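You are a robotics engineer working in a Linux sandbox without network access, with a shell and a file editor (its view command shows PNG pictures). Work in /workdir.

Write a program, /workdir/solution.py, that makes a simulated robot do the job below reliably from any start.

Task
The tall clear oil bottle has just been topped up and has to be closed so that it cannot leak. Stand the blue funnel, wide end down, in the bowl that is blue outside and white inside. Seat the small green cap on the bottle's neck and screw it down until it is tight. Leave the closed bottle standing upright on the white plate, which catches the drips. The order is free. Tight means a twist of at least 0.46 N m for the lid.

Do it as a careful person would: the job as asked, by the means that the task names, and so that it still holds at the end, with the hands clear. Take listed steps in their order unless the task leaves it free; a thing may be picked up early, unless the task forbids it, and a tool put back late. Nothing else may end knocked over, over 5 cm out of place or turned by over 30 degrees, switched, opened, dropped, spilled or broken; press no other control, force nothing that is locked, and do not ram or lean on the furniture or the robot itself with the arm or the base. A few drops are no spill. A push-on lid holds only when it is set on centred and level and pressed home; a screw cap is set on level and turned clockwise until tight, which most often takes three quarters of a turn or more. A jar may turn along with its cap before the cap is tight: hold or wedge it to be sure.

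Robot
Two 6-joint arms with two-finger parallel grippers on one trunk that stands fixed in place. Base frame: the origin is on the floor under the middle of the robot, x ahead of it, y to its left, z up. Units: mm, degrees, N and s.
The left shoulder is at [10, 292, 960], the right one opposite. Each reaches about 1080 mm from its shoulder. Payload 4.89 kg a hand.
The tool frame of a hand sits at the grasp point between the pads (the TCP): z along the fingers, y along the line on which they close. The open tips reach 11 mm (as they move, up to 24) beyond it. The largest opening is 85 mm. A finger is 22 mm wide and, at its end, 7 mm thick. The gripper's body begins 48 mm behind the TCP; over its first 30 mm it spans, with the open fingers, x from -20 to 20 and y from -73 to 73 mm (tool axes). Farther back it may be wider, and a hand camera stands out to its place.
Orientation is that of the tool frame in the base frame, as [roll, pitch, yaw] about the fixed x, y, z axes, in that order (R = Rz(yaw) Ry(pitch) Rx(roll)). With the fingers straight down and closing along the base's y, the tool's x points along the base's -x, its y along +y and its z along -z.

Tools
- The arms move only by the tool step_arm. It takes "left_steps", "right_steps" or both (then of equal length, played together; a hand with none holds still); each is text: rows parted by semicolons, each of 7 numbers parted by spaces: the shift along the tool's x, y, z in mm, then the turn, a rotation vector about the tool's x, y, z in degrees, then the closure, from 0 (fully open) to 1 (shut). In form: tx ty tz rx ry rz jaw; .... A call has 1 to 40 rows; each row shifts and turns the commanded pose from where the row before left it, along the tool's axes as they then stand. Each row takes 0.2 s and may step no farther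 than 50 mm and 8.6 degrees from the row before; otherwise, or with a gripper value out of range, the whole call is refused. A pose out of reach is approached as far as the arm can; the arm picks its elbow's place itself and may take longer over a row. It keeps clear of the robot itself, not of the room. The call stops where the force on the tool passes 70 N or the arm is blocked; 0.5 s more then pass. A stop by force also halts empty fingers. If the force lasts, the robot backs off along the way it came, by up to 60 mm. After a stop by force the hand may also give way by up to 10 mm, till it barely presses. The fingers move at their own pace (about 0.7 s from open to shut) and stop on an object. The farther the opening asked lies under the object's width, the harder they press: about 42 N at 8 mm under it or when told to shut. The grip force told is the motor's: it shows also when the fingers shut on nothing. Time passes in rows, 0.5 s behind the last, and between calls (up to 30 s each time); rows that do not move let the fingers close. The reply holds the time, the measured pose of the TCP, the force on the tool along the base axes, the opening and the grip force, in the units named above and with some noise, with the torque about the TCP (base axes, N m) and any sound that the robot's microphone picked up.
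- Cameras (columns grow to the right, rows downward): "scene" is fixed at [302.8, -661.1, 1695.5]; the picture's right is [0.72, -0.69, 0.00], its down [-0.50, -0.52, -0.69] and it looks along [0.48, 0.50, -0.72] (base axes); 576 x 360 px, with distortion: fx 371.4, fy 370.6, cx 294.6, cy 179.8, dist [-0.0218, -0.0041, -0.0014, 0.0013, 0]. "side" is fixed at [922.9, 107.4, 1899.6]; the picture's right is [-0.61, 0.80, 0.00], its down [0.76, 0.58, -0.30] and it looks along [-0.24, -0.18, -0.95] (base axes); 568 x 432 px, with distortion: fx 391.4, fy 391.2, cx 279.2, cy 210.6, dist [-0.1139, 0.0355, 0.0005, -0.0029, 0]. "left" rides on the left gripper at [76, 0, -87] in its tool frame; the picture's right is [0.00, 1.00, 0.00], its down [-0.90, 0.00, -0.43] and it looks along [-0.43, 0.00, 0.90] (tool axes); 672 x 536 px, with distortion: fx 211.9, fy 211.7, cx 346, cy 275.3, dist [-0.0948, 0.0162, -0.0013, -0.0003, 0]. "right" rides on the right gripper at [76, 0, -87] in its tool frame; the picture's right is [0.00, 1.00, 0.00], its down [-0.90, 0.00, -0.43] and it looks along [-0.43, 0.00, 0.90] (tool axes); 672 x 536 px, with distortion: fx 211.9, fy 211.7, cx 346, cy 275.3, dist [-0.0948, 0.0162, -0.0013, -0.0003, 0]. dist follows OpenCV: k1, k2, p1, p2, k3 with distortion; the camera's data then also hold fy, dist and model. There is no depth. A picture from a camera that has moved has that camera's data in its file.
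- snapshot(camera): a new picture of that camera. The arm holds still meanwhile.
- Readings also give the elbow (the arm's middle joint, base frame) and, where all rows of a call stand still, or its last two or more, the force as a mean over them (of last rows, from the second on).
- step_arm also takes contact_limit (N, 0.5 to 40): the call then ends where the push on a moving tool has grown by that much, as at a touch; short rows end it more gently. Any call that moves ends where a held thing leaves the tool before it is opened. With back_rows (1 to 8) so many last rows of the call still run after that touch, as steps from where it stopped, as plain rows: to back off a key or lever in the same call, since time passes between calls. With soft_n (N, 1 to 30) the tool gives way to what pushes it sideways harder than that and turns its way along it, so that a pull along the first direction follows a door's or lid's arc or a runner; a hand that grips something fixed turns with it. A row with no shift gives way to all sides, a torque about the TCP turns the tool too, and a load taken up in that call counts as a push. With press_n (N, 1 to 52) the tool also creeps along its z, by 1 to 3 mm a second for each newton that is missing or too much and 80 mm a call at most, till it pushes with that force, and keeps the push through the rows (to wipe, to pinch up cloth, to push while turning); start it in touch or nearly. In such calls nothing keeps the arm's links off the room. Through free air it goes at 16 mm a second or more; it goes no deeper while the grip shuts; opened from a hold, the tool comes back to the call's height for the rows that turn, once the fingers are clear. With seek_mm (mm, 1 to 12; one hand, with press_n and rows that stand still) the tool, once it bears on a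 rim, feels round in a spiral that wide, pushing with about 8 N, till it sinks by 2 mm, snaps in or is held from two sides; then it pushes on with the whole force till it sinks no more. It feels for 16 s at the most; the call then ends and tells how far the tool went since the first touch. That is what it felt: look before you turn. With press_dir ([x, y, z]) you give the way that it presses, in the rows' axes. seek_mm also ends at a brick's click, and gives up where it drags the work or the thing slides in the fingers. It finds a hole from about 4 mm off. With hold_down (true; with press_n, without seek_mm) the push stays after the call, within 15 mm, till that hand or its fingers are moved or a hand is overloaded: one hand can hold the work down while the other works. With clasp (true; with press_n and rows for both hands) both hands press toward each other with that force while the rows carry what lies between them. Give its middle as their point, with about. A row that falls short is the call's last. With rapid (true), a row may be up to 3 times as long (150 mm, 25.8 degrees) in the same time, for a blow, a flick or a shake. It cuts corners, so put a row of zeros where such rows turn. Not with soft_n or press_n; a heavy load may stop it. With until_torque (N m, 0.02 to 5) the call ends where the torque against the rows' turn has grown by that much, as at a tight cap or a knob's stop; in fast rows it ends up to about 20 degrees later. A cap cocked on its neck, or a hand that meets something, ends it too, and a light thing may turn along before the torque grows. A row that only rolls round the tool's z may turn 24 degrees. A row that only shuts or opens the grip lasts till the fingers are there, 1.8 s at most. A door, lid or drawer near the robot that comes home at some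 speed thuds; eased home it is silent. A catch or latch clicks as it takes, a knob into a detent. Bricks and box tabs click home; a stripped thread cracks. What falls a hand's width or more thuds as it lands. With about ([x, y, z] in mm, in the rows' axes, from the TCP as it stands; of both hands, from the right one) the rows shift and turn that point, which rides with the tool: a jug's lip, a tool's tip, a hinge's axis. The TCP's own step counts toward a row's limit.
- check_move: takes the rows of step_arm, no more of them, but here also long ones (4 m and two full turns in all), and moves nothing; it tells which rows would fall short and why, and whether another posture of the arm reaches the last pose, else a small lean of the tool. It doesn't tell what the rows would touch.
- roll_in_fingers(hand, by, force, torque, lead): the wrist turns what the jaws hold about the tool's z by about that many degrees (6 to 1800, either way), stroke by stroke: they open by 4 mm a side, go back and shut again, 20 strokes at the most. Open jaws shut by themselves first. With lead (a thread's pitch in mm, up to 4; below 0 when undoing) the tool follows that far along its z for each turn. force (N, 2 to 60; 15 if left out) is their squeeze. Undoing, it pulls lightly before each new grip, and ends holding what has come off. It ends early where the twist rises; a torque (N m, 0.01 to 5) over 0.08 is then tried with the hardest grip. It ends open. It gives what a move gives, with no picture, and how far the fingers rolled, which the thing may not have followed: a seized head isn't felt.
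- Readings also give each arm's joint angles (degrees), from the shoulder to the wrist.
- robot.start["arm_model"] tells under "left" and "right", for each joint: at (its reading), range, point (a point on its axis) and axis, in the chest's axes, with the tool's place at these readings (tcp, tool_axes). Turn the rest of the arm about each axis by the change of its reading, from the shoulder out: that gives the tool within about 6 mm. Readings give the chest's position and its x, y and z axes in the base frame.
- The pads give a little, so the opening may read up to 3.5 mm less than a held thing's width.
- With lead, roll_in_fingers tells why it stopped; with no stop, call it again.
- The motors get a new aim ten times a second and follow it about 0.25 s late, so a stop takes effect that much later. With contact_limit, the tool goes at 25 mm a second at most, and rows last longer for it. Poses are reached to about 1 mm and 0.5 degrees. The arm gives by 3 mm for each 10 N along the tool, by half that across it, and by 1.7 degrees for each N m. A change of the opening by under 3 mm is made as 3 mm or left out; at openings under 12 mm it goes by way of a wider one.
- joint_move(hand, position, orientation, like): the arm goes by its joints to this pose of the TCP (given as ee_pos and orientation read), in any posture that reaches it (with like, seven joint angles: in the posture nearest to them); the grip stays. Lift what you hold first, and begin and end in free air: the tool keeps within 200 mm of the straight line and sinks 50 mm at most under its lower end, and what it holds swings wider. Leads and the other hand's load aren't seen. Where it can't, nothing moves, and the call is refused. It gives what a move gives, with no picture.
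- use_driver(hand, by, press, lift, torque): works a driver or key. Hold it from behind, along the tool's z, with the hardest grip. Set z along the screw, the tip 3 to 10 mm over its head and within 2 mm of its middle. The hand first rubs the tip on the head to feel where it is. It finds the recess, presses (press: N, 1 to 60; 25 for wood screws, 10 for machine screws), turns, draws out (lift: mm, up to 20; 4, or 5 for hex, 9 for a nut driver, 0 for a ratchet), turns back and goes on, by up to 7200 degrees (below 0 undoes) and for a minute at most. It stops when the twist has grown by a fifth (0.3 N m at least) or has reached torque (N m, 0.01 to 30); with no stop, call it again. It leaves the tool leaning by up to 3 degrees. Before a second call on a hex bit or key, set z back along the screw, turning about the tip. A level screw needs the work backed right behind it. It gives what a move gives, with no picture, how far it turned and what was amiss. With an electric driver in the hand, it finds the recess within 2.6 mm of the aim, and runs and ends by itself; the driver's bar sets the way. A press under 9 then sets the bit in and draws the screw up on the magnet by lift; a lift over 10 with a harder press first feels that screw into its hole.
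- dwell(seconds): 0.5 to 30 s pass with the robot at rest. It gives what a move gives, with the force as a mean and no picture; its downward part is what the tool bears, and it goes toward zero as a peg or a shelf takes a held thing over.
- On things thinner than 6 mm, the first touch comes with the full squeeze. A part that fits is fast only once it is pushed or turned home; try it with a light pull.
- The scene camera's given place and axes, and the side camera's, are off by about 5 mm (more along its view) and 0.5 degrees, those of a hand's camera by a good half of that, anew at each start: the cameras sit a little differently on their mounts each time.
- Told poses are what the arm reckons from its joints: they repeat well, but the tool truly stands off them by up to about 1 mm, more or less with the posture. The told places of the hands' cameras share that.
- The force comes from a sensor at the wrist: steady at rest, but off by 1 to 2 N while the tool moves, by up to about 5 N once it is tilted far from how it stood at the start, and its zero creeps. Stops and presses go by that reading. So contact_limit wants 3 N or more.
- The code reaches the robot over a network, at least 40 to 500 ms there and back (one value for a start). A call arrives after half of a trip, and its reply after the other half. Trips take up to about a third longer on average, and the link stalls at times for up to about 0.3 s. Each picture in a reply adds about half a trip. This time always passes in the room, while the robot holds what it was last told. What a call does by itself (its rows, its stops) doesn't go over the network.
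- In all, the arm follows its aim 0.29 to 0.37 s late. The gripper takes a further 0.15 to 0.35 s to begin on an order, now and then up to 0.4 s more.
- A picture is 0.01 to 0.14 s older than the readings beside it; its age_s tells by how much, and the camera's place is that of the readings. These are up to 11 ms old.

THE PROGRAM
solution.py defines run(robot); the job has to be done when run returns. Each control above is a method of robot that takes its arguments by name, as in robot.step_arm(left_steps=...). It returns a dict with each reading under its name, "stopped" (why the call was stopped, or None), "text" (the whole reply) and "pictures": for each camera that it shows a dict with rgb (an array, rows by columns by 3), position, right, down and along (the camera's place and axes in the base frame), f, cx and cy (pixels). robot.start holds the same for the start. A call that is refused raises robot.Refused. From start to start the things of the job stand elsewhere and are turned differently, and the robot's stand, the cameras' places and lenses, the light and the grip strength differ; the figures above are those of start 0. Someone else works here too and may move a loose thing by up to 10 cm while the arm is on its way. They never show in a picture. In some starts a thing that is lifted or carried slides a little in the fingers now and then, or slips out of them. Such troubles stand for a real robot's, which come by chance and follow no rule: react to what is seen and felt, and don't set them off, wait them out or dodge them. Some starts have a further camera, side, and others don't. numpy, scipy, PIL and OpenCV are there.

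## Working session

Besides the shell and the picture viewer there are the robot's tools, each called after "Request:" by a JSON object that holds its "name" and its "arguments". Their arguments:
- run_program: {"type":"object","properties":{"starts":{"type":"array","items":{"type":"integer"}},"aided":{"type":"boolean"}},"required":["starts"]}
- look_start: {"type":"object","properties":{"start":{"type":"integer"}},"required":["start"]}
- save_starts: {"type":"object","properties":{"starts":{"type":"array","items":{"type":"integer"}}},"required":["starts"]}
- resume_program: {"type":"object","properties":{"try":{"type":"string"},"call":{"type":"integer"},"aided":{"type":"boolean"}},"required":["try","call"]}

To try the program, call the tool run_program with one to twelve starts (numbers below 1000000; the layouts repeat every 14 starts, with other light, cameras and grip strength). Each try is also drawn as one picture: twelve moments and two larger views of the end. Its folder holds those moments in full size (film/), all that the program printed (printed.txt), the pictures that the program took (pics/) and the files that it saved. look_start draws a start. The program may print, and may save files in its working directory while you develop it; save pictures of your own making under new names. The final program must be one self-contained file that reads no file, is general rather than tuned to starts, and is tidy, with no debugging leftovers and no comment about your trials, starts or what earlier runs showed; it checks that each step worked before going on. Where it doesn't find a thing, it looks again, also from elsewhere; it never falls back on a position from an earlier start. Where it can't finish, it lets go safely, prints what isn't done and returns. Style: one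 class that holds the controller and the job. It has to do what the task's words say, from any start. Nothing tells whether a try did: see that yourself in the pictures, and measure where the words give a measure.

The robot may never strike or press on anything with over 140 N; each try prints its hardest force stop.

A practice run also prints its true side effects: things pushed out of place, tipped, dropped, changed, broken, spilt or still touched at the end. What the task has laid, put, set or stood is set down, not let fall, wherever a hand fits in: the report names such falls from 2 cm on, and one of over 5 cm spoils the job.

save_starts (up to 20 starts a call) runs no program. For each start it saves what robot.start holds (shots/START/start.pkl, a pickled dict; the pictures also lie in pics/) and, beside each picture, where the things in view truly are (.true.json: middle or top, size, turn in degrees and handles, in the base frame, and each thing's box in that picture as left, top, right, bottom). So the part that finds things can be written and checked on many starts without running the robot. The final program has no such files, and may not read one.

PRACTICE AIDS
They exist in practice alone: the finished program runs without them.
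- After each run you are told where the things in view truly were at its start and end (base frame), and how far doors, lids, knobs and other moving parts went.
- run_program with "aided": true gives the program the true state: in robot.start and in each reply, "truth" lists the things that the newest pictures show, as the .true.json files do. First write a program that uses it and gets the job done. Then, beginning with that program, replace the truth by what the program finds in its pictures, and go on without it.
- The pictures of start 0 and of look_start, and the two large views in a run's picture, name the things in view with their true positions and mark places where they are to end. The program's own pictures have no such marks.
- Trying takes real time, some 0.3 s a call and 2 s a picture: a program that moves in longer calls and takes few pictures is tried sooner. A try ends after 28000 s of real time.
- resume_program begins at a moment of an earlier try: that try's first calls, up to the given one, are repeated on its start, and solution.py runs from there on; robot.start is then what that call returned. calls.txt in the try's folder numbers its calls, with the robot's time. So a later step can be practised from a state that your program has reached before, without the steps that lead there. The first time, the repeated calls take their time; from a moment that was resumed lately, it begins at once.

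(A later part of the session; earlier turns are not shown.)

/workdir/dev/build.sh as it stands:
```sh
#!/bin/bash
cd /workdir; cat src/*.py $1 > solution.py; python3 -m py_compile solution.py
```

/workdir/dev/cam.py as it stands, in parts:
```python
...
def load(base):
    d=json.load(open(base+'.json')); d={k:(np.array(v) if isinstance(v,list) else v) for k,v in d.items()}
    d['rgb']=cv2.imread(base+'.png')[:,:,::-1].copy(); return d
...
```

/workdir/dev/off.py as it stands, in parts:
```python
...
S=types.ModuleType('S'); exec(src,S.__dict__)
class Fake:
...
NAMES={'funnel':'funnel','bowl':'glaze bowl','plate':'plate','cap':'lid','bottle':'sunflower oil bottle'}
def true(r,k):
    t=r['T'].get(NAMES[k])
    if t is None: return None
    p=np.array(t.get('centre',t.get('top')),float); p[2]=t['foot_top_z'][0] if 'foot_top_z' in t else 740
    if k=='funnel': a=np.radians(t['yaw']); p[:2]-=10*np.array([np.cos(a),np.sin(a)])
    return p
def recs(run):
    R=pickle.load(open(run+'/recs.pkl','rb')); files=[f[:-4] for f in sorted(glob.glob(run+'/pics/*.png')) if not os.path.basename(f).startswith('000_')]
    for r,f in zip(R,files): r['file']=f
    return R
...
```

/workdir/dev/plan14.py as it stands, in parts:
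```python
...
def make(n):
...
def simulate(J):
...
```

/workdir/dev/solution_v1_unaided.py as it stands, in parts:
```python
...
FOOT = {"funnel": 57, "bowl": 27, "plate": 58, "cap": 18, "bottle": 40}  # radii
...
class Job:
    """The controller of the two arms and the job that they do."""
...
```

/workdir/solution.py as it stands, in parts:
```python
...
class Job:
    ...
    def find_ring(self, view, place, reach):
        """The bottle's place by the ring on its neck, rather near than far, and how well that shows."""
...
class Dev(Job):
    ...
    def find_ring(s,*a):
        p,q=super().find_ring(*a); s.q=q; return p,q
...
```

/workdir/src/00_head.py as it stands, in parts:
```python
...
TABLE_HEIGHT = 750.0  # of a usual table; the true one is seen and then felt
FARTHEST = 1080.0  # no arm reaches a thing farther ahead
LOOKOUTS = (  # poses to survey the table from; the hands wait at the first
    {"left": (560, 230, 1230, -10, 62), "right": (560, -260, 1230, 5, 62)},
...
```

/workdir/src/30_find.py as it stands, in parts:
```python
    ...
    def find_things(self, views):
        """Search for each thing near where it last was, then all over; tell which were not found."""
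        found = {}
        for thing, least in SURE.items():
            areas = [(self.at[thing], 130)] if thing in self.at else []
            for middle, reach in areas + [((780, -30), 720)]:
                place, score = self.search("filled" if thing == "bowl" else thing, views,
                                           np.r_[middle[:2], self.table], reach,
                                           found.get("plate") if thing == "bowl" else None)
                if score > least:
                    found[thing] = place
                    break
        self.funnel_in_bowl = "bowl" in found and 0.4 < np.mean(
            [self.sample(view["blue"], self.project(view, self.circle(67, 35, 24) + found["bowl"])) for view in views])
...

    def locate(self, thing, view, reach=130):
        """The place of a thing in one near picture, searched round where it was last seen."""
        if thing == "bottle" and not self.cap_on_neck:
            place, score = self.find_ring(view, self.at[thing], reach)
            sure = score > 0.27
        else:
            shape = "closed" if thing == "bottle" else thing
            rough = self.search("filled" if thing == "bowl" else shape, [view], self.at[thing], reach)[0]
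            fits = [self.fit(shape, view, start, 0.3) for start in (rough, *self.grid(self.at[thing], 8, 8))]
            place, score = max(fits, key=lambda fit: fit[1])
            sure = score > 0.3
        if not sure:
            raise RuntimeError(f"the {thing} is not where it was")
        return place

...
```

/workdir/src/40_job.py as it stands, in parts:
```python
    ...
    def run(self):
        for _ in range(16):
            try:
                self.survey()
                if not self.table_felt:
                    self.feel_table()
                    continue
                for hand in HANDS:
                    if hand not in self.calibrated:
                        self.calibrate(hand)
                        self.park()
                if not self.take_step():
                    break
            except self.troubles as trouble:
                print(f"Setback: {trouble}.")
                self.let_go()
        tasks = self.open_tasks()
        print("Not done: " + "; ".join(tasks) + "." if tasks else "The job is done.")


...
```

Request:
{"name": "run_program", "arguments": {"starts": [95,96,97,98,99,100,101,102,103,104,105,106], "aided": true}}

```text
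start 95: the program ran to its end; ended at 322 s after 178 calls; force stops 0; side effects: none; picture: runs/033_start95/film.png
truly, at the start (base frame, mm): funnel middle [686.0, 58.0, 802.0], turned 122.0 degrees; glaze bowl top [688.0, 398.0, 748.0], turned 29.0 degrees; sunflower oil bottle middle [832.0, 72.0, 876.0], turned 76.0 degrees; plate top [738.0, -491.0, 746.0], turned 125.0 degrees
truly, at the end (base frame, mm): funnel middle [689.0, 398.0, 860.0], turned 153.0 degrees; glaze bowl top [690.0, 397.0, 748.0], turned 30.0 degrees; sunflower oil bottle middle [737.0, -491.0, 883.0], turned 25.0 degrees; plate top [738.0, -491.0, 746.0], turned 125.0 degrees; lid middle [737.0, -491.0, 1014.0], turned 122.0 degrees
Setback: the funnel has moved.
The cap took 0.67 N m after 283 degrees.
The job is done.
cpu 27

start 96: the program ran to its end; ended at 350 s after 195 calls; force stops 0; side effects: none; picture: runs/033_start96/film.png
truly, at the start (base frame, mm): funnel middle [775.0, 76.0, 802.0], turned 43.0 degrees; glaze bowl top [872.0, 363.0, 748.0], turned 163.0 degrees; sunflower oil bottle middle [962.0, -38.0, 876.0], turned -47.0 degrees; plate top [899.0, -481.0, 746.0], turned -9.0 degrees
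truly, at the end (base frame, mm): funnel middle [874.0, 361.0, 861.0], turned 76.0 degrees; glaze bowl top [872.0, 361.0, 748.0], turned 164.0 degrees; sunflower oil bottle middle [899.0, -481.0, 883.0], turned -71.0 degrees; plate top [899.0, -481.0, 746.0], turned -9.0 degrees
Setback: the funnel has moved.
Setback: the left hand stopped in row 14 (left hand): the held thing left the tool; the commanded pose is now the measured one.
The cap took 0.67 N m after 263 degrees.
The job is done.
cpu 32

start 97: the program ran to its end; ended at 349 s after 149 calls; force stops 0; side effects: none; picture: runs/033_start97/film.png
truly, at the start (base frame, mm): funnel middle [929.0, -57.0, 802.0], turned 3.0 degrees; glaze bowl top [739.0, 243.0, 748.0], turned -140.0 degrees; sunflower oil bottle middle [793.0, -92.0, 876.0], turned 6.0 degrees; plate top [799.0, -407.0, 746.0], turned -176.0 degrees
truly, at the end (base frame, mm): funnel middle [739.0, 242.0, 859.0], turned 18.0 degrees; glaze bowl top [739.0, 243.0, 748.0], turned -142.0 degrees; sunflower oil bottle middle [793.0, -407.0, 883.0], turned -23.0 degrees; plate top [799.0, -407.0, 746.0], turned -176.0 degrees; lid middle [793.0, -407.0, 1014.0], turned 115.0 degrees
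The cap took 0.66 N m after 268 degrees.
The job is done.
cpu 27

start 98: the program ran to its end; ended at 325 s after 167 calls; force stops 0; side effects: none; picture: runs/033_start98/film.png
truly, at the start (base frame, mm): funnel middle [743.0, -54.0, 802.0], turned -180.0 degrees; glaze bowl top [869.0, 254.0, 748.0], turned -9.0 degrees; sunflower oil bottle middle [890.0, 46.0, 876.0], turned -94.0 degrees; plate top [758.0, -462.0, 746.0], turned 70.0 degrees
truly, at the end (base frame, mm): funnel middle [870.0, 254.0, 861.0], turned -157.0 degrees; glaze bowl top [870.0, 254.0, 748.0], turned -7.0 degrees; sunflower oil bottle middle [753.0, -465.0, 883.0], turned -142.0 degrees; plate top [758.0, -462.0, 746.0], turned 70.0 degrees; lid middle [753.0, -465.0, 1014.0], turned 137.0 degrees
The cap took 0.66 N m after 272 degrees.
The job is done.
cpu 26

start 99: the program ran to its end; ended at 354 s after 168 calls; force stops 0; side effects: none; picture: runs/033_start99/film.png
truly, at the start (base frame, mm): funnel middle [783.0, 73.0, 802.0], turned -5.0 degrees; glaze bowl top [751.0, 285.0, 748.0], turned -165.0 degrees; sunflower oil bottle middle [919.0, 63.0, 876.0], turned 170.0 degrees; plate top [817.0, -424.0, 746.0], turned 56.0 degrees
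truly, at the end (base frame, mm): funnel middle [750.0, 283.0, 861.0], turned 10.0 degrees; glaze bowl top [750.0, 285.0, 748.0], turned -165.0 degrees; sunflower oil bottle middle [819.0, -424.0, 883.0], turned 124.0 degrees; plate top [817.0, -424.0, 746.0], turned 56.0 degrees; lid middle [819.0, -424.0, 1014.0], turned 76.0 degrees
The cap took 0.74 N m after 272 degrees.
The job is done.
cpu 25

start 100: the program ran to its end; ended at 323 s after 168 calls; force stops 0; side effects: none; picture: runs/033_start100/film.png
truly, at the start (base frame, mm): funnel middle [620.0, -63.0, 802.0], turned 102.0 degrees; glaze bowl top [608.0, 287.0, 748.0], turned 175.0 degrees; sunflower oil bottle middle [872.0, 70.0, 876.0], turned 32.0 degrees; plate top [766.0, -416.0, 746.0], turned -21.0 degrees
truly, at the end (base frame, mm): funnel middle [607.0, 287.0, 861.0], turned 126.0 degrees; glaze bowl top [606.0, 286.0, 748.0], turned 177.0 degrees; sunflower oil bottle middle [771.0, -415.0, 883.0], turned -5.0 degrees; plate top [766.0, -416.0, 746.0], turned -21.0 degrees; lid middle [771.0, -415.0, 1014.0], turned 154.0 degrees
The cap took 0.68 N m after 264 degrees.
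The job is done.
cpu 25

start 101: the program ran to its end; ended at 368 s after 178 calls; force stops 0; side effects: none; picture: runs/033_start101/film.png
truly, at the start (base frame, mm): funnel middle [706.0, 126.0, 802.0], turned -135.0 degrees; glaze bowl top [769.0, 452.0, 748.0], turned 136.0 degrees; sunflower oil bottle middle [862.0, 87.0, 876.0], turned -70.0 degrees; plate top [694.0, -437.0, 746.0], turned -138.0 degrees; lid middle [680.0, -150.0, 749.0], turned -90.0 degrees
truly, at the end (base frame, mm): funnel middle [768.0, 454.0, 861.0], turned -115.0 degrees; glaze bowl top [769.0, 453.0, 748.0], turned 135.0 degrees; sunflower oil bottle middle [701.0, -434.0, 883.0], turned -118.0 degrees; plate top [694.0, -437.0, 746.0], turned -138.0 degrees; lid middle [701.0, -434.0, 1014.0], turned 133.0 degrees
Setback: the funnel has moved.
The cap took 0.66 N m after 282 degrees.
The job is done.
cpu 31

start 102: the program ran to its end; ended at 356 s after 164 calls; force stops 0; side effects: none; picture: runs/033_start102/film.png
truly, at the start (base frame, mm): funnel middle [889.0, 150.0, 802.0], turned -20.0 degrees; glaze bowl top [690.0, 261.0, 748.0], turned -121.0 degrees; sunflower oil bottle middle [640.0, -75.0, 876.0], turned -68.0 degrees; plate top [828.0, -480.0, 746.0], turned -125.0 degrees
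truly, at the end (base frame, mm): funnel middle [688.0, 264.0, 860.0], turned -17.0 degrees; glaze bowl top [689.0, 264.0, 748.0], turned -121.0 degrees; sunflower oil bottle middle [827.0, -481.0, 883.0], turned -100.0 degrees; plate top [828.0, -480.0, 746.0], turned -125.0 degrees; lid middle [827.0, -481.0, 1014.0], turned -132.0 degrees
The cap took 0.70 N m after 260 degrees.
The job is done.
cpu 29

start 103: the program ran to its end; ended at 342 s after 167 calls; force stops 0; side effects: none; picture: runs/033_start103/film.png
truly, at the start (base frame, mm): funnel middle [920.0, 130.0, 802.0], turned 55.0 degrees; glaze bowl top [787.0, 363.0, 748.0], turned -119.0 degrees; sunflower oil bottle middle [915.0, -54.0, 876.0], turned 23.0 degrees; plate top [760.0, -599.0, 746.0], turned -115.0 degrees
truly, at the end (base frame, mm): funnel middle [784.0, 361.0, 861.0], turned 70.0 degrees; glaze bowl top [784.0, 361.0, 748.0], turned -119.0 degrees; sunflower oil bottle middle [759.0, -599.0, 883.0], turned -17.0 degrees; plate top [760.0, -599.0, 746.0], turned -115.0 degrees; lid middle [759.0, -598.0, 1014.0], turned 72.0 degrees
The cap took 0.70 N m after 267 degrees.
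The job is done.
cpu 25

start 104: the program ran to its end; ended at 343 s after 179 calls; force stops 0; side effects: none; picture: runs/033_start104/film.png
truly, at the start (base frame, mm): funnel middle [725.0, 198.0, 802.0], turned 159.0 degrees; glaze bowl top [799.0, 424.0, 748.0], turned 125.0 degrees; sunflower oil bottle middle [943.0, -47.0, 876.0], turned -80.0 degrees; plate top [859.0, -355.0, 746.0], turned -150.0 degrees
truly, at the end (base frame, mm): funnel middle [801.0, 423.0, 861.0], turned 171.0 degrees; glaze bowl top [801.0, 423.0, 748.0], turned 124.0 degrees; sunflower oil bottle middle [856.0, -355.0, 883.0], turned -97.0 degrees; plate top [859.0, -355.0, 746.0], turned -150.0 degrees; lid middle [856.0, -355.0, 1014.0], turned 55.0 degrees
The cap took 0.70 N m after 263 degrees.
The job is done.
cpu 31

start 105: the program ran to its end; ended at 338 s after 180 calls; force stops 0; side effects: none; picture: runs/033_start105/film.png
truly, at the start (base frame, mm): funnel middle [768.0, 224.0, 802.0], turned -12.0 degrees; glaze bowl top [727.0, 451.0, 748.0], turned 75.0 degrees; sunflower oil bottle middle [906.0, -106.0, 876.0], turned 170.0 degrees; plate top [859.0, -340.0, 746.0], turned -17.0 degrees
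truly, at the end (base frame, mm): funnel middle [727.0, 451.0, 859.0], turned 15.0 degrees; glaze bowl top [727.0, 451.0, 748.0], turned 75.0 degrees; sunflower oil bottle middle [855.0, -340.0, 883.0], turned 155.0 degrees; plate top [859.0, -340.0, 746.0], turned -17.0 degrees; lid middle [855.0, -340.0, 1014.0], turned 57.0 degrees
Setback: the funnel has moved.
The cap took 0.67 N m after 261 degrees.
The job is done.
cpu 28

start 106: the program ran to its end; ended at 342 s after 167 calls; force stops 0; side effects: none; picture: runs/033_start106/film.png
truly, at the start (base frame, mm): funnel middle [647.0, 241.0, 802.0], turned -86.0 degrees; glaze bowl top [751.0, 453.0, 748.0], turned -107.0 degrees; sunflower oil bottle middle [945.0, -39.0, 876.0], turned -66.0 degrees; plate top [844.0, -489.0, 746.0], turned 88.0 degrees
truly, at the end (base frame, mm): funnel middle [748.0, 453.0, 859.0], turned -68.0 degrees; glaze bowl top [749.0, 453.0, 748.0], turned -108.0 degrees; sunflower oil bottle middle [843.0, -491.0, 883.0], turned -93.0 degrees; plate top [844.0, -489.0, 746.0], turned 88.0 degrees; lid middle [843.0, -491.0, 1014.0], turned 139.0 degrees
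The cap took 0.68 N m after 265 degrees.
The job is done.
cpu 29
```

```bash
cd /workdir; echo == 84; grep -E "weigh|haul|carry|neck [0-9]|SETBACK|MOVE|!!|release" runs/032_start84/log.txt | cut -c1-150; echo == 96; sed -n '/close_in funnel/,/carry /p' runs/033_start96/log.txt | cut -c1-330; for d in runs/03[23]_*; do echo $d $(grep -c "haul False" $d/log.txt) $(grep -c "seek_mm" $d/log.txt) $(grep "cap in hand" $d/log.txt | awk '{print $5}' | tr '\n' ' ') ; done
```

```text
== 84
100 release left [877.1 259.1 904.5 -11.5  74.9] ('funnel', array([   0.9,   -1. , -106.6])) [0.7, 0.1, 1.0]
112 carry left [ 889.    43.  1017.   -24.5   55. ] [ 837.1   -8.1 1017.   -28.9   55. ] [ 785.2  -59.3 1017.   -33.5   55. ]
122   weigh 0.5 [ 891.2   45.  1003.3  -24.4   55. ] 84.9
125 grip left neck 32.1 32.9 [ 891.9   45.3 1003.8  -24.5   54.7]
127   weigh -2.3 [ 890.4   45.5 1020.3  -24.5   54.7] 30.3
127 haul False [ 890.4   45.5 1020.3  -24.5   54.7] unladen 0.5 [-1.2, -0.1, 2.3]
129 release left [ 890.5   45.4 1020.3  -24.5   54.7] ('bottle', array([  -0.,   -0., -262.])) [-1.1, 0.5, -4.4]
141 carry left [ 887.5   42.4 1017.   -24.5   55. ] [ 836.3   -8.4 1017.   -28.9   55. ] [ 785.2  -59.3 1017.   -33.5   55. ]
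151   weigh 0.3 [ 890.5   45.1 1002.9  -24.5   55.2] 84.9
155 grip left neck 32.1 32.8 [ 890.6   45.3 1003.   -24.4   55.2]
158   weigh 4.2 [ 889.9   45.3 1018.3  -24.5   54.8] 30.9
158 haul False [ 889.9   45.3 1018.3  -24.5   54.8] unladen 0.3 [-2.2, 0.2, -4.2]
160 release left [ 890.    45.2 1018.3  -24.5   54.7] ('bottle', array([  -0.,   -0., -262.])) [-2.1, 0.1, -5.5]
172 carry left [ 890.5   41.7 1017.   -24.5   55. ] [ 838.   -16.3 1017.   -29.3   55. ] [ 785.5  -74.2 1017.   -34.3   55. ]
182   weigh 0.9 [ 892.9   43.1 1002.8  -24.9   55.2] 85.2
185 grip left neck 32.1 32.6 [ 893.1   43.4 1002.9  -24.8   55.2]
187   weigh 7.9 [ 892.7   43.5 1016.1  -24.4   54.9] 32.1
190   weigh -0.0 [ 884.1   34.2 1017.4  -25.3   54.7] 30.3
190 haul False [ 884.1   34.2 1017.4  -25.3   54.7] unladen 0.9 [-0.9, 0.9, 0.0]
191 release left [ 884.    34.3 1017.4  -25.4   54.7] ('bottle', array([  -0.,   -0., -262.])) [-0.7, 0.7, 0.1]
203 carry left [ 887.    31.3 1017.   -25.2   55. ] [ 836.3  -21.4 1017.   -29.6   55. ] [ 785.5  -74.2 1017.   -34.3   55. ]
213   weigh 0.8 [ 887.8   33.3 1003.1  -25.2   55.2] 84.9
216 grip left neck 32.1 33.0 [ 887.8   33.4 1003.3  -25.2   55.2]
219   weigh 8.6 [ 888.7   31.9 1016.4  -25.2   54.9] 32.1
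222 haul True [ 836.1  -20.6 1016.6  -29.7   54.9] unladen 0.8 [-2.0, 0.7, -8.4]
224   weigh 8.7 [ 836.7  -20.6 1017.5  -29.7   54.9] 32.1
227 haul True [ 785.2  -74.2 1017.3  -34.3   55. ] unladen 0.8 [-1.1, 0.5, -8.5]
230 release left [ 785.3  -74.2 1003.3  -34.2   55. ] ('bottle', array([  -0.,   -0., -262.])) [-1.2, 0.2, -5.9]
332 release right [ 784.1  -75.  1024.4  -88.    90.2] None [-1.5, 2.4, 14.7]
337 release left [786.1 -74.6 964.4 -34.3  19.6] None [-3.9, -0.9, 5.1]
351 carry right [ 785.5  -75.9 1040.    25.4   85. ] [ 770.2 -269.2 1040.    12.    85. ] [ 754.9 -462.6 1040.    -3.5   85. ]
361   weigh 0.1 [ 784.4  -74.6 1008.2   25.3   85.2] 85.2
364 grip right neck 36.0 32.2 [ 784.7  -74.7 1008.1   25.3   85. ]
367   weigh 9.0 [ 784.3  -75.  1038.7   25.4   84.9] 36.0
376 haul True [ 770.1 -269.3 1040.2   12.1   84.8] unladen 0.1 [0.3, -0.2, -8.6]
377   weigh 8.7 [ 770.1 -269.3 1040.3   12.1   84.8] 36.0
385 haul True [ 755.  -463.6 1039.3   -3.6   85.3] unladen 0.1 [0.1, 0.5, -8.4]
389 release right [ 754.5 -463.  1014.2   -3.6   85.3] ('bottle', array([  -0.,   -0., -267.])) [0.1, 0.6, -5.2]
== 96
63 close_in funnel left [762.   66.  845.2 -26.8  75. ]
66   locate funnel [-1.7 -1.4  0.2] q 0.89 look 13
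68   locate funnel [-1.9 -0.4  0.2] q 0.00 look 14
68 SETBACK the funnel has moved | {'left': None, 'right': None} {'left': 55.3, 'right': 85.0} ['cap:[ 780. -150.  740.] yaw -90.0 tilt 0', 'funnel:[787.8 -28.9 740. ] yaw 44.0 tilt 0', 'bottle:[962. -38. 740.] yaw -47.0 tilt 0']
72 survey plate[-5.5 -2.6] bowl[-6.5 -4.5] bottle[-1.5 -2.5] funnel[-1.9 -0.4] cap[-3.  -1.5] missing [] on neck False | funnel:[787.8 -28.9 740. ] yaw 44.0 tilt 0 bottle tilt 0
75 close_in funnel left [785.9 -29.4 845.2 -31.8  75. ]
79   locate funnel [-2.1 -1.2  0.2] q 0.90 look 17
82   locate funnel [-1.6 -0.9  0.2] q 0.89 look 18
85 tab 45 true 44.0
88 grip left spout 17.5 37.6 [785.  -29.9 844.7 -31.9  75. ]
94 !! left ['stopped in row 14 (left hand): the held thing left the tool; the commanded pose is now the measured one']
94 MOVE FAILED the left hand stopped in row 14 (left hand): the held thing left the tool; the commanded pose is now the measured one from [786.3 -30.3 945.  -31.5  75.4] goal [865.5 358.5 945.2  -4.4  75. ] at [842.  238.5 946.  -13.6  74.9] [-0.6, 0.5, 0.9] : [-27.0, -416.1, 1375.9]
left joints allow a turn about the tool's z of: [160.0, -180.0]
chest position: [-0.0, -0.0, 960.0]
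chest axes: [[1.0, -0.0001, 0.0], [0.0001, 1.0, 0.0], [0.0, 0.0, 1.0]]
stopped in row 14 (left hand): the held thing left the tool; the commanded pose is now the measured one
94 SETBACK the left hand stopped in row 14 (left hand): the held thing left the tool; the commanded pose is now the measured one | {'left': ('funnel', array([  -0.,   -0., -105.])), 'right': None} {'left': 0.0, 'right': 85.0} ['cap:[ 780. -150.  740.] yaw -90.0 tilt 0', 'funnel:[787.8 -28.9 740. ] yaw 44.0 tilt 0', 'bottle:[962.
94 release left [842.  238.5 946.  -13.6  74.9] ('funnel', array([  -0.,   -0., -105.])) [-0.6, 0.5, 0.9]
101 survey plate[-5.5  0.4] bowl[-6.5 -4.5] bottle[-3. -3.] funnel[-4.1 -2.8] cap[-3.  -1.5] missing [] on neck False | funnel:[835.1 200.8 740. ] yaw 67.0 tilt 0 bottle tilt 0
105 close_in funnel left [831.  198.  845.2 -16.1  75. ]
108   locate funnel [-1.3 -1.8  0.2] q 0.89 look 21
110   locate funnel [-0.9 -1.3  0.2] q 0.89 look 22
113 tab 70 true 67.0
116 grip left spout 17.8 37.7 [834.  199.3 845.5 -16.   74.7]
121   locate bowl [-0.6 -1.9  0.2] q 0.88 look 23
122   locate bowl [-0.5 -1.6  0.2] q 0.73 look 24
122 shift true 11.8
122 lined up; foot err [-1.  -1.3  0.2] offset [   0.    -0.7 -124.7] bias -1.8 tab 82 funnel:[870.6 351.3 820. ] yaw 76.0 tilt 1 bowl:[872. 363. 740.] yaw 163.0 tilt None
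136 release left [870.2 350.  922.2  -4.9  74.9] ('funnel', array([   0. ,   -0.7, -124.7])) [0.0, -0.3, 1.3]
144 lean 1 dir 28 true 0
144 survey plate[-5.5 -2.6] bowl[-6.5 -2.6] bottle[-2.  -3.5] funnel[-6.5 -6.2] cap[-3.  -1.5] missing [] on neck False | funnel:[871.6 351.3 798. ] yaw 76.0 tilt 0 bottle tilt 0
148 carry right [ 960.   -41.5 1016.2   22.8   55. ] [ 905.6 -145.6 1016.2   18.    55. ] [ 851.2 -249.8 1016.2   12.1   55. ]
runs/032_start83 0 0 23.7 24.4
runs/032_start84 3 0 22.9 22.9
runs/032_start85 0 0 26.9 26.6
runs/032_start86 0 0 26.1 27.3
runs/032_start87 0 0 24.4 25.8
runs/032_start88 0 0 29.8 28.7
runs/032_start89 0 1 26.1 26.5
runs/032_start90 0 0 27.4 27.6
runs/032_start91 0 0 29.7 28.9
runs/032_start92 0 0 20.0 22.4
runs/032_start93 0 1 25.7 27.5
runs/032_start94 1 0 20.7 22.6
runs/033_start100 0 0 28.1 37.2
runs/033_start101 0 0 31.5 32.0
runs/033_start102 0 1 27.9 27.2
runs/033_start103 0 0 26.2 25.9
runs/033_start104 0 1 23.3 20.5
runs/033_start105 0 0 22.1 18.0
runs/033_start106 0 0 22.8 24.3
runs/033_start95 0 0 24.2 25.6
runs/033_start96 0 0 25.4 18.2
runs/033_start97 0 1 25.1 26.1
runs/033_start98 0 1 21.0 22.2
runs/033_start99 0 1 30.1 30.1
```

```bash
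cd /workdir; cat dev/plan14.py; nproc; python3 - <<'EOF'
import pickle,glob,numpy as np,sys
sys.path.insert(0,'dev')
from off import *
seen={}
for run in sorted(glob.glob('runs/03[023]_*')):
    n=int(run.split('start')[1])%14
    R=pickle.load(open(run+'/recs.pkl','rb'))
    d={}
    for k in NAMES:
        for r in R:
            t=true(r,k)
            if t is not None: d[k]=t[:2].round(); break
    seen.setdefault(n,d)
for n in sorted(seen): print(n,seen[n])
pickle.dump(seen,open('dev/layouts.pkl','wb'))
EOF
```

```text
import sys; sys.path.insert(0,'/workdir/dev')
from off import *
import json
def truth(n):
    T={}
    for f in glob.glob(f'/workdir/shots/{n}/pics/*.true.json'):
        d=json.load(open(f))
        for t in (d if isinstance(d,list) else d.get('things',d.get('truth',[]))): T[t['name']]=t
    at={}
    for k,nm in {'funnel':'funnel','bowl':'glaze bowl','plate':'plate','bottle':'sunflower oil bottle'}.items():
        t=T[nm]; p=np.array(t.get('centre',t.get('top')),float); p[2]=740
        if k=='funnel': a=np.radians(t['yaw']); p[:2]-=10*np.array([np.cos(a),np.sin(a)])
        at[k]=p
    return at
def make(n):
    J=S.Job(Fake(n)); J.table=740
    views=[J.develop(p) for p in J.robot.start['pictures'].values()]
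    J.at=truth(n); J.at['cap']=J.search('cap',views,np.array([740,-150,740.]),150)[0]
    st=dict(J.state)
    for h in S.HANDS:
        a=J.solve(h,np.array(S.LOOKOUTS[0][h],float),J.chain[h]['at']); full=np.zeros(7); full[J.chain[h]['real']]=a; st[h+'_joint angles']=full
    J.state=st
    corners = [place[:2] + side * S.FOOT[thing] for thing, place in J.at.items() for side in (-1, 1)]
    J.table_span=np.array([np.min(corners, 0), np.max(corners, 0)])
    return J
def simulate(J):
    out=[]
    def carry(plan,onto_plate=False):
        out.append(f"carry {plan[0]} {plan[1][0][3:]} lift {plan[1][1][2]-plan[1][0][2]:.0f} via {plan[1][2][:2]} to {plan[1][-1][:2]}")
        J.at['bottle']=np.r_[plan[1][-1][:2],740+6*onto_plate]
    J.carry_bottle=carry
    def funnel():
        p=J.plan_grasp("funnel", S.SPOUT, 55, S.HANDS, (75, 62, 50, 40, 30),J.at["bowl"] + S.FUNNEL_SEAT * S.UP, (S.FUNNEL_LIFT,))
        out.append('funnel '+(f'{p[0]} {p[1][0][3:]} via {p[1][2][:2]}' if p else 'NONE'))
        if p: J.at['funnel']=J.at['bowl']+58*S.UP
        return p
    ok=funnel()
    if not J.suits_closing(J.at['bottle'],5):
        if not J.bring_bottle_near(): out.append('NO SPOT')
    J.cap_on_neck=True; J.at['cap']=J.at['bottle']+259*S.UP
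    if not ok: funnel()
    if not J.stand_bottle_on_plate(): out.append('NO PLATE')
    return out
if __name__=='__main__':
  for n in range(14):
    J=make(n); t=time.time()
    print(n,{k:v[:2].round().tolist() for k,v in J.at.items()})
    for l in simulate(J): print('    ',l)
    print('    t %.1f'%(time.time()-t))
2
0 {'funnel': array([753., -54.]), 'bowl': array([869., 254.]), 'plate': array([ 758., -462.]), 'cap': array([ 780., -200.]), 'bottle': array([890.,  46.])}
1 {'funnel': array([773.,  74.]), 'bowl': array([751., 285.]), 'plate': array([ 817., -424.]), 'cap': array([ 730., -150.]), 'bottle': array([919.,  63.])}
2 {'funnel': array([622., -73.]), 'bowl': array([608., 287.]), 'plate': array([ 766., -416.]), 'cap': array([ 680., -200.]), 'bottle': array([872.,  70.])}
3 {'funnel': array([713., 133.]), 'bowl': array([769., 452.]), 'plate': array([ 694., -437.]), 'cap': array([ 680., -150.]), 'bottle': array([862.,  87.])}
4 {'funnel': array([880., 153.]), 'bowl': array([690., 261.]), 'plate': array([ 828., -480.]), 'cap': array([ 730., -100.]), 'bottle': array([640., -75.])}
5 {'funnel': array([914., 122.]), 'bowl': array([787., 363.]), 'plate': array([ 760., -599.]), 'cap': array([ 780., -200.]), 'bottle': array([915., -54.])}
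6 {'funnel': array([734., 193.]), 'bowl': array([799., 424.]), 'plate': array([ 859., -355.]), 'cap': array([ 780., -150.]), 'bottle': array([943., -47.])}
7 {'funnel': array([758., 226.]), 'bowl': array([727., 451.]), 'plate': array([ 859., -340.]), 'cap': array([ 780., -100.]), 'bottle': array([ 906., -106.])}
8 {'funnel': array([646., 251.]), 'bowl': array([751., 453.]), 'plate': array([ 844., -489.]), 'cap': array([ 730., -150.]), 'bottle': array([945., -39.])}
9 {'funnel': array([649.,   7.]), 'bowl': array([710., 314.]), 'plate': array([ 691., -528.]), 'cap': array([ 680., -150.]), 'bottle': array([ 842., -247.])}
10 {'funnel': array([746., 103.]), 'bowl': array([808., 336.]), 'plate': array([ 845., -532.]), 'cap': array([ 780., -150.]), 'bottle': array([980., 108.])}
11 {'funnel': array([691.,  50.]), 'bowl': array([688., 398.]), 'plate': array([ 738., -491.]), 'cap': array([ 730., -200.]), 'bottle': array([832.,  72.])}
12 {'funnel': array([768.,  69.]), 'bowl': array([872., 363.]), 'plate': array([ 899., -481.]), 'cap': array([ 780., -150.]), 'bottle': array([962., -38.])}
13 {'funnel': array([919., -59.]), 'bowl': array([739., 243.]), 'plate': array([ 799., -407.]), 'cap': array([ 730., -200.]), 'bottle': array([793., -92.])}
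```

```bash
cd /workdir; cat > dev/plan_random.py <<'EOF'
import sys; sys.path.insert(0,'/workdir/dev')
from plan14 import *
seed=int(sys.argv[1]); rng=np.random.default_rng(seed)
def layout():
    while True:
        at={'funnel':(rng.uniform(610,930),rng.uniform(-90,260)),'bowl':(rng.uniform(600,880),rng.uniform(230,470)),
            'plate':(rng.uniform(680,905),rng.uniform(-600,-330)),'bottle':(rng.uniform(630,985),rng.uniform(-250,120)),
            'cap':(rng.choice([680,730,780]),rng.choice([-100,-150,-200]))}
        at={k:np.array([*v,740.]) for k,v in at.items()}
        d=lambda a,b: np.linalg.norm((at[a]-at[b])[:2])
        if d('funnel','bottle')>125 and d('funnel','bowl')>175 and d('bottle','bowl')>190 and d('bottle','plate')>210 and d('cap','bottle')>90 and d('cap','funnel')>125 and d('cap','plate')>170: return at
base=make(0)
import copy
bad=0
for i in range(int(sys.argv[2])):
    J=S.Job(Fake(0)); J.table=740; J.state=base.state; J.at=layout(); at0={k:v[:2].round().tolist() for k,v in J.at.items()}
    corners = [place[:2] + side * S.FOOT[thing] for thing, place in J.at.items() for side in (-1, 1)]
    J.table_span=np.array([np.min(corners, 0), np.max(corners, 0)])
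    t=time.time(); out=simulate(J); t=time.time()-t
    fails=[l for l in out if l.startswith('NO ')] + (['funnel never'] if not any(l.startswith('funnel') and 'NONE' not in l for l in out) else [])
    if fails or t>20: bad+=bool(fails); print(i,'t %.0f'%t,at0,out,flush=True)
print('bad',bad)
EOF
(timeout 560 python3 dev/plan_random.py 1 120 > /tmp/r1.txt &  timeout 560 python3 dev/plan_random.py 2 120 > /tmp/r2.txt; wait); cat /tmp/r1.txt /tmp/r2.txt
```

```text
bad 0
bad 0
```

```bash
cd /workdir; python3 - <<'EOF'
p='src/30_find.py'; s=open(p).read()
s=s.replace("areas + [((780, -30), 720)]","areas + [WORK_AREA]")
s=s.replace('''    def locate(self, thing, view, reach=130):
''','''    def locate(self, thing, view):
''').replace("self.find_ring(view, self.at[thing], reach)","self.find_ring(view, self.at[thing], NEARBY)").replace("[view], self.at[thing], reach)[0]","[view], self.at[thing], NEARBY)[0]")
s=s.replace("[(self.at[thing], 130)]","[(self.at[thing], NEARBY)]")
open(p,'w').write(s)
p='src/00_head.py'; s=open(p).read()
s=s.replace('''FARTHEST = 1080.0  # no arm reaches a thing farther ahead
''','''WORK_AREA = ((780, -30), 720)  # the middle and half the width of all that is searched
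FARTHEST = 1080.0  # no arm reaches a thing farther ahead
NEARBY = 130  # how far round its last place a thing is searched first
''')
open(p,'w').write(s)
p='src/40_job.py'; s=open(p).read()
s=s.replace("        for _ in range(16):\n            try:","        for _ in range(20):\n            try:")
open(p,'w').write(s)
EOF
dev/build.sh; awk 'length>120{print FILENAME": "FNR": "length}' solution.py; sed -n 1,112p solution.py; grep -nE "open\(|truth|pickle|import " solution.py; sed -n '/def carry_bottle/,/def plan_cap_grasp/p' solution.py
```

```text
"""Stand the funnel in the bowl, screw the cap on the oil bottle and stand it on the plate.

A pose is [x, y, z, heading, pitch]: the place of the TCP, the compass direction of the
fingers and how far they point below the horizon. The jaws always close along a level line.
The place of a thing is the middle of its foot. Units are mm, degrees, N and N m.
"""
from collections import Counter
from contextlib import suppress
from itertools import product

import cv2
import numpy as np
from scipy.ndimage import map_coordinates
from scipy.optimize import least_squares, minimize
from scipy.spatial.transform import Rotation

HANDS = ("left", "right")
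UP = np.array([0.0, 0.0, 1.0])
OPEN = 85.0
CAMERA = (76.0, 0.0, -87.0)  # a hand camera's nominal place, in the tool's axes
TABLE_HEIGHT = 750.0  # of a usual table; the true one is seen and then felt
WORK_AREA = ((780, -30), 720)  # the middle and half the width of all that is searched
FARTHEST = 1080.0  # no arm reaches a thing farther ahead
NEARBY = 130  # how far round its last place a thing is searched first
LOOKOUTS = (  # poses to survey the table from; the hands wait at the first
    {"left": (560, 230, 1230, -10, 62), "right": (560, -260, 1230, 5, 62)},
    {"left": (700, 330, 1170, -30, 65), "right": (700, -340, 1170, 25, 65)},
    {"left": (640, 130, 1170, 0, 80), "right": (640, -170, 1170, 0, 80)},
)

# What a camera sees of each thing: its colour, and circles as (height, radius).
LOOKS = {
    "funnel": ("blue", ((0, 57.5), (6, 57.5), (70, 8))),
    "spout": ("blue", ((70, 9), (125, 8))),
    "bowl": ("white", ((67, 74.3),)),
    "filled": ("white or blue", ((10, 45), (40, 66), (68, 75))),
    "plate": ("white", ((19, 100),)),
    "cap": ("green", ((0, 18.3), (17, 18.3))),
    "bottle": ("yellow", ((5, 42), (90, 42))),
    "closed": ("green", ((252, 18), (276, 18.3))),
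}
SURE = {"plate": 0.5, "bowl": 0.5, "bottle": 0.1, "funnel": 0.6, "cap": 0.6}  # least match
# The room that each thing takes: upright cylinders as (bottom, top, radius).
BULK = {
    "funnel": ((0, 12, 78), (12, 70, 48), (70, 125, 10)),
    "bowl": ((0, 68, 76),),
    "plate": ((0, 20, 100),),
    "cap": ((0, 18, 19),),
    "bottle": ((0, 195, 47), (195, 235, 38), (235, 278, 20)),
}
FOOT = {"funnel": 57, "bowl": 27, "plate": 58, "cap": 18, "bottle": 40}  # radii

# Heights above a thing's foot.
SPOUT = 105  # where the funnel is gripped
CAP_GRIP = 24.5  # where the TCP is when the fingertips hold the cap
CAP_LOOK = 90  # where the TCP is to look at the cap
SHOULDER = 220  # where the bottle is held against the twist
RING = 253  # the green ring that stays on its neck
CLOSED_CAP = 259  # the foot of the cap when it is screwed down
NECK = 262  # where the open bottle is carried
MOUTH = 273
NECK_LOOK = 362  # where the TCP is to look at the neck
# Heights above the table.
PLATE_FLOOR = 6
FUNNEL_SEAT = 57  # the funnel's foot when it stands in the bowl
FUNNEL_LIFT = 100  # and when it is carried

RING_RADIUS = 17.3
TAB_RADIUS = 68  # of the tab on the funnel's rim
TAB_SHIFT = 11  # the funnel's axis from the bowl's, away from the tab
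WIDTHS = {"spout": (9, 27), "neck": (25, 41), "shoulder": (50, 78), "cap": (32, 40)}  # of a good grip
TIPS_AT_40 = 22.3  # how far the fingertips reach beyond the TCP at an opening of 40
STANDOFF = 100  # how far back along the fingers a grasp begins
AMPLE = 20  # room that needs no search for more
TIGHT = 0.46
TIGHTEN_TO = 0.65
TWIST_PER_DEGREE = 0.042  # how fast the twist grows once the cap bears on the mouth


class Job:
    """The controller of the two arms and the job that they do."""

    def __init__(self, robot):
        self.robot = robot
        self.state = robot.start
        self.troubles = (RuntimeError, robot.Refused)
        self.opening = {hand: OPEN for hand in HANDS}
        self.heading = {hand: 0.0 for hand in HANDS}
        self.load = {hand: None for hand in HANDS}  # (thing, its place from the TCP)
        self.chain = {hand: self.read_chain(hand) for hand in HANDS}
        self.mount = {hand: np.array(CAMERA) for hand in HANDS}
        self.calibrated = set()
        self.table = TABLE_HEIGHT
        self.table_felt = False
        self.table_span = None  # two corners of the area in which things were seen
        self.at = {}  # where each thing was last seen
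        self.missing = list(BULK)
        self.views = []
        self.tries = Counter()
        self.funnel_in_bowl = False
        self.lean = UP  # the funnel's axis
        self.tab = np.zeros(3)  # the direction of its tab once it is over the bowl
        self.bias = 0.0  # by how much a hand's camera sees it too high
        self.brought_near = False
        self.cap_on_neck = False
        self.turned = 0.0  # how far the cap has been screwed on
        self.tight = False

    # ---------------------------------------------------------------- the arms' geometry

    def read_chain(self, hand):
        model = self.robot.start["arm_model"][hand]
7:from collections import Counter
8:from contextlib import suppress
9:from itertools import product
11:import cv2
12:import numpy as np
13:from scipy.ndimage import map_coordinates
14:from scipy.optimize import least_squares, minimize
15:from scipy.spatial.transform import Rotation
    def carry_bottle(self, plan, onto_plate=False):
        """Carry the bottle as planned and set it down; tell whether it got all the way."""
        hand, (grasp, lifted, turn, above, _) = plan
        height = grasp[2] - self.at["bottle"][2]
        grasp, _ = self.close_in("bottle", hand, grasp, OPEN)
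        unladen = self.weigh(hand)
        self.grip(hand, "neck")
        self.load[hand] = ("bottle", -height * UP)
        self.move(hand, np.r_[grasp[:2], lifted[2:]], step=6)
        arrived = self.haul(hand, turn, unladen) and self.haul(hand, above, unladen)
        for _ in range(3 if arrived and onto_plate else 0):
            self.at["plate"] = self.locate("plate", self.look(hand))
            if self.apart(self.at["plate"], self.pose(hand)) < 4:
                break
            arrived = self.haul(hand, np.r_[self.at["plate"][:2], above[2:]], unladen)
        self.check_held(hand, "neck")
        if not self.touch_down(hand, self.pose(hand)[2] - height - self.table + 12, 5):
            raise RuntimeError("the bottle found nothing to stand on")
        self.at["bottle"] = np.r_[self.pose(hand)[:2], self.table + (arrived and onto_plate) * PLATE_FLOOR]
        self.release(hand)
        return arrived

    def weigh(self, hand):
        self.rest(hand)
        return -self.state[hand + "_ft_force"][2]

    def haul(self, hand, goal, unladen):
        """Take the hanging bottle to a pose, halting at each jolt so that its foot is never dragged.

        False if it has slid in the fingers till it stands on the bare table.
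        """
        for _ in range(10):
            hanging = self.weigh(hand) - unladen > 4
            self.check_held(hand, "neck")
            here = self.pose(hand)
            if not hanging:
                if all(self.apart(here, place) > BULK[thing][0][2] + FOOT["bottle"] for thing, place in self.at.items()
                       if self.apart(place, self.at["bottle"]) > 20):
                    return False
                self.move(hand, self.shifted(here, 10 * UP), step=6)
            elif not self.follow(hand, [np.r_[goal[:2], max(goal[2], here[2] - 1), goal[3:]]], 5, contact_limit=4):
                return True
        raise RuntimeError("the bottle does not hang free")

    def plan_cap_grasp(self, places=None, least=0):
```

Request:
{"name": "run_program", "arguments": {"starts": [2000,2001,2002,2003,2004,2005,2006,2007,2008,2009,2010,2011]}}

```text
start 2000: the program ran to its end; ended at 319 s after 163 calls; force stops 0; side effects: none; picture: runs/034_start2000/film.png
truly, at the start (base frame, mm): funnel middle [775.0, 76.0, 802.0], turned 43.0 degrees; glaze bowl top [872.0, 363.0, 748.0], turned 163.0 degrees; sunflower oil bottle middle [962.0, -38.0, 876.0], turned -47.0 degrees; plate top [899.0, -481.0, 746.0], turned -9.0 degrees
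truly, at the end (base frame, mm): funnel middle [871.0, 360.0, 859.0], turned 66.0 degrees; glaze bowl top [871.0, 360.0, 748.0], turned 166.0 degrees; sunflower oil bottle middle [900.0, -480.0, 883.0], turned -71.0 degrees; plate top [899.0, -481.0, 746.0], turned -9.0 degrees
The cap took 0.67 N m after 273 degrees.
The job is done.

start 2001: the program ran to its end; ended at 279 s after 146 calls; force stops 0; side effects: none; picture: runs/034_start2001/film.png
truly, at the start (base frame, mm): funnel middle [929.0, -57.0, 802.0], turned 3.0 degrees; glaze bowl top [739.0, 243.0, 748.0], turned -140.0 degrees; sunflower oil bottle middle [793.0, -92.0, 876.0], turned 6.0 degrees; plate top [799.0, -407.0, 746.0], turned -176.0 degrees
truly, at the end (base frame, mm): funnel middle [738.0, 242.0, 860.0], turned 18.0 degrees; glaze bowl top [738.0, 243.0, 748.0], turned -139.0 degrees; sunflower oil bottle middle [799.0, -406.0, 883.0], turned -24.0 degrees; plate top [799.0, -407.0, 746.0], turned -176.0 degrees; lid middle [799.0, -406.0, 1014.0], turned 112.0 degrees
The cap took 0.70 N m after 270 degrees.
The job is done.

start 2002: the program ran to its end; ended at 319 s after 169 calls; force stops 0; side effects: none; picture: runs/034_start2002/film.png
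truly, at the start (base frame, mm): funnel middle [743.0, -54.0, 802.0], turned -180.0 degrees; glaze bowl top [869.0, 254.0, 748.0], turned -9.0 degrees; sunflower oil bottle middle [890.0, 46.0, 876.0], turned -94.0 degrees; plate top [758.0, -462.0, 746.0], turned 70.0 degrees
truly, at the end (base frame, mm): funnel middle [868.0, 255.0, 859.0], turned -152.0 degrees; glaze bowl top [868.0, 255.0, 748.0], turned -10.0 degrees; sunflower oil bottle middle [755.0, -462.0, 883.0], turned -149.0 degrees; plate top [758.0, -462.0, 746.0], turned 70.0 degrees; lid middle [755.0, -462.0, 1014.0], turned 136.0 degrees
The cap took 0.67 N m after 278 degrees.
The job is done.

start 2003: the program ran to its end; ended at 434 s after 208 calls; force stops 0; side effects: glaze bowl was pushed out of place; picture: runs/034_start2003/film.png
truly, at the start (base frame, mm): funnel middle [783.0, 73.0, 802.0], turned -5.0 degrees; glaze bowl top [751.0, 285.0, 748.0], turned -165.0 degrees; sunflower oil bottle middle [919.0, 63.0, 876.0], turned 170.0 degrees; plate top [817.0, -424.0, 746.0], turned 56.0 degrees
truly, at the end (base frame, mm): funnel middle [752.0, 372.0, 860.0], turned 12.0 degrees; sunflower oil bottle middle [814.0, -427.0, 883.0], turned 123.0 degrees; plate top [817.0, -424.0, 746.0], turned 56.0 degrees; lid middle [814.0, -427.0, 1014.0], turned 76.0 degrees
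Setback: the left hand stopped in row 6 (left hand): the held thing left the tool; the commanded pose is now the measured one.
Setback: the left hand stopped in row 8 (left hand): the held thing left the tool; the commanded pose is now the measured one.
Setback: the funnel has moved.
The cap took 0.67 N m after 273 degrees.
The job is done.

start 2004: the program ran to its end; ended at 302 s after 161 calls; force stops 0; side effects: none; picture: runs/034_start2004/film.png
truly, at the start (base frame, mm): funnel middle [620.0, -63.0, 802.0], turned 102.0 degrees; glaze bowl top [608.0, 287.0, 748.0], turned 175.0 degrees; sunflower oil bottle middle [872.0, 70.0, 876.0], turned 32.0 degrees; plate top [766.0, -416.0, 746.0], turned -21.0 degrees
truly, at the end (base frame, mm): funnel middle [609.0, 288.0, 861.0], turned 124.0 degrees; glaze bowl top [608.0, 287.0, 748.0], turned 176.0 degrees; sunflower oil bottle middle [764.0, -413.0, 883.0], turned -6.0 degrees; plate top [766.0, -416.0, 746.0], turned -21.0 degrees; lid middle [764.0, -413.0, 1014.0], turned 132.0 degrees
The cap took 0.69 N m after 278 degrees.
The job is done.

start 2005: the program ran to its end; ended at 322 s after 160 calls; force stops 0; side effects: none; picture: runs/034_start2005/film.png
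truly, at the start (base frame, mm): funnel middle [706.0, 126.0, 802.0], turned -135.0 degrees; glaze bowl top [769.0, 452.0, 748.0], turned 136.0 degrees; sunflower oil bottle middle [862.0, 87.0, 876.0], turned -70.0 degrees; plate top [694.0, -437.0, 746.0], turned -138.0 degrees
truly, at the end (base frame, mm): funnel middle [770.0, 453.0, 860.0], turned -108.0 degrees; glaze bowl top [769.0, 454.0, 748.0], turned 136.0 degrees; sunflower oil bottle middle [692.0, -438.0, 883.0], turned -118.0 degrees; plate top [694.0, -437.0, 746.0], turned -138.0 degrees; lid middle [692.0, -438.0, 1014.0], turned 134.0 degrees
The cap took 0.67 N m after 270 degrees.
The job is done.

start 2006: the program ran to its end; ended at 327 s after 181 calls; force stops 0; side effects: none; picture: runs/034_start2006/film.png
truly, at the start (base frame, mm): funnel middle [889.0, 150.0, 802.0], turned -20.0 degrees; glaze bowl top [690.0, 261.0, 748.0], turned -121.0 degrees; sunflower oil bottle middle [640.0, -75.0, 876.0], turned -68.0 degrees; plate top [828.0, -480.0, 746.0], turned -125.0 degrees
truly, at the end (base frame, mm): funnel middle [692.0, 258.0, 859.0], turned -17.0 degrees; glaze bowl top [692.0, 258.0, 748.0], turned -117.0 degrees; sunflower oil bottle middle [825.0, -481.0, 883.0], turned -98.0 degrees; plate top [828.0, -480.0, 746.0], turned -125.0 degrees; lid middle [825.0, -481.0, 1014.0], turned -135.0 degrees
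Setback: the funnel has moved.
The cap took 0.69 N m after 263 degrees.
The job is done.

start 2007: the program ran to its end; ended at 341 s after 164 calls; force stops 0; side effects: none; picture: runs/034_start2007/film.png
truly, at the start (base frame, mm): funnel middle [920.0, 130.0, 802.0], turned 55.0 degrees; glaze bowl top [787.0, 363.0, 748.0], turned -119.0 degrees; sunflower oil bottle middle [915.0, -54.0, 876.0], turned 23.0 degrees; plate top [760.0, -599.0, 746.0], turned -115.0 degrees
truly, at the end (base frame, mm): funnel middle [784.0, 360.0, 861.0], turned 70.0 degrees; glaze bowl top [784.0, 360.0, 748.0], turned -120.0 degrees; sunflower oil bottle middle [761.0, -600.0, 883.0], turned -16.0 degrees; plate top [760.0, -599.0, 746.0], turned -115.0 degrees
The cap took 0.70 N m after 267 degrees.
The job is done.

start 2008: the program ran to its end; ended at 327 s after 161 calls; force stops 0; side effects: none; picture: runs/034_start2008/film.png
truly, at the start (base frame, mm): funnel middle [725.0, 197.0, 802.0], turned 159.0 degrees; glaze bowl top [799.0, 424.0, 748.0], turned 124.0 degrees; sunflower oil bottle middle [943.0, -47.0, 876.0], turned -80.0 degrees; plate top [859.0, -355.0, 746.0], turned -150.0 degrees
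truly, at the end (base frame, mm): funnel middle [802.0, 424.0, 861.0], turned 178.0 degrees; sunflower oil bottle middle [863.0, -358.0, 883.0], turned -96.0 degrees; plate top [859.0, -355.0, 746.0], turned -150.0 degrees; lid middle [863.0, -358.0, 1014.0], turned 63.0 degrees
The cap took 0.66 N m after 260 degrees.
The job is done.

start 2009: the program ran to its end; ended at 332 s after 157 calls; force stops 0; side effects: none; picture: runs/034_start2009/film.png
truly, at the start (base frame, mm): funnel middle [768.0, 224.0, 802.0], turned -12.0 degrees; glaze bowl top [727.0, 451.0, 748.0], turned 75.0 degrees; sunflower oil bottle middle [906.0, -106.0, 876.0], turned 170.0 degrees; plate top [859.0, -340.0, 746.0], turned -17.0 degrees
truly, at the end (base frame, mm): funnel middle [726.0, 451.0, 861.0], turned 6.0 degrees; glaze bowl top [726.0, 451.0, 748.0], turned 73.0 degrees; sunflower oil bottle middle [863.0, -338.0, 883.0], turned 155.0 degrees; plate top [859.0, -340.0, 746.0], turned -17.0 degrees; lid middle [863.0, -338.0, 1014.0], turned 58.0 degrees
The cap took 0.69 N m after 261 degrees.
The job is done.

start 2010: the program ran to its end; ended at 313 s after 169 calls; force stops 0; side effects: none; picture: runs/034_start2010/film.png
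truly, at the start (base frame, mm): funnel middle [647.0, 241.0, 802.0], turned -86.0 degrees; glaze bowl top [751.0, 453.0, 748.0], turned -107.0 degrees; sunflower oil bottle middle [945.0, -39.0, 876.0], turned -66.0 degrees; plate top [844.0, -489.0, 746.0], turned 88.0 degrees
truly, at the end (base frame, mm): funnel middle [749.0, 454.0, 859.0], turned -67.0 degrees; glaze bowl top [750.0, 454.0, 748.0], turned -107.0 degrees; sunflower oil bottle middle [847.0, -489.0, 883.0], turned -95.0 degrees; plate top [844.0, -489.0, 746.0], turned 88.0 degrees; lid middle [847.0, -489.0, 1014.0], turned -175.0 degrees
The cap took 0.71 N m after 277 degrees.
The job is done.

start 2011: the program ran to its end; ended at 271 s after 152 calls; force stops 0; side effects: none; picture: runs/034_start2011/film.png
truly, at the start (base frame, mm): funnel middle [641.0, 1.0, 802.0], turned -140.0 degrees; glaze bowl top [710.0, 314.0, 748.0], turned 143.0 degrees; sunflower oil bottle middle [842.0, -247.0, 876.0], turned -98.0 degrees; plate top [691.0, -528.0, 746.0], turned -170.0 degrees
truly, at the end (base frame, mm): funnel middle [710.0, 315.0, 859.0], turned -115.0 degrees; sunflower oil bottle middle [692.0, -528.0, 883.0], turned -127.0 degrees; plate top [691.0, -528.0, 746.0], turned -170.0 degrees; lid middle [692.0, -528.0, 1014.0], turned 127.0 degrees
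The cap took 0.64 N m after 278 degrees.
The job is done.
```

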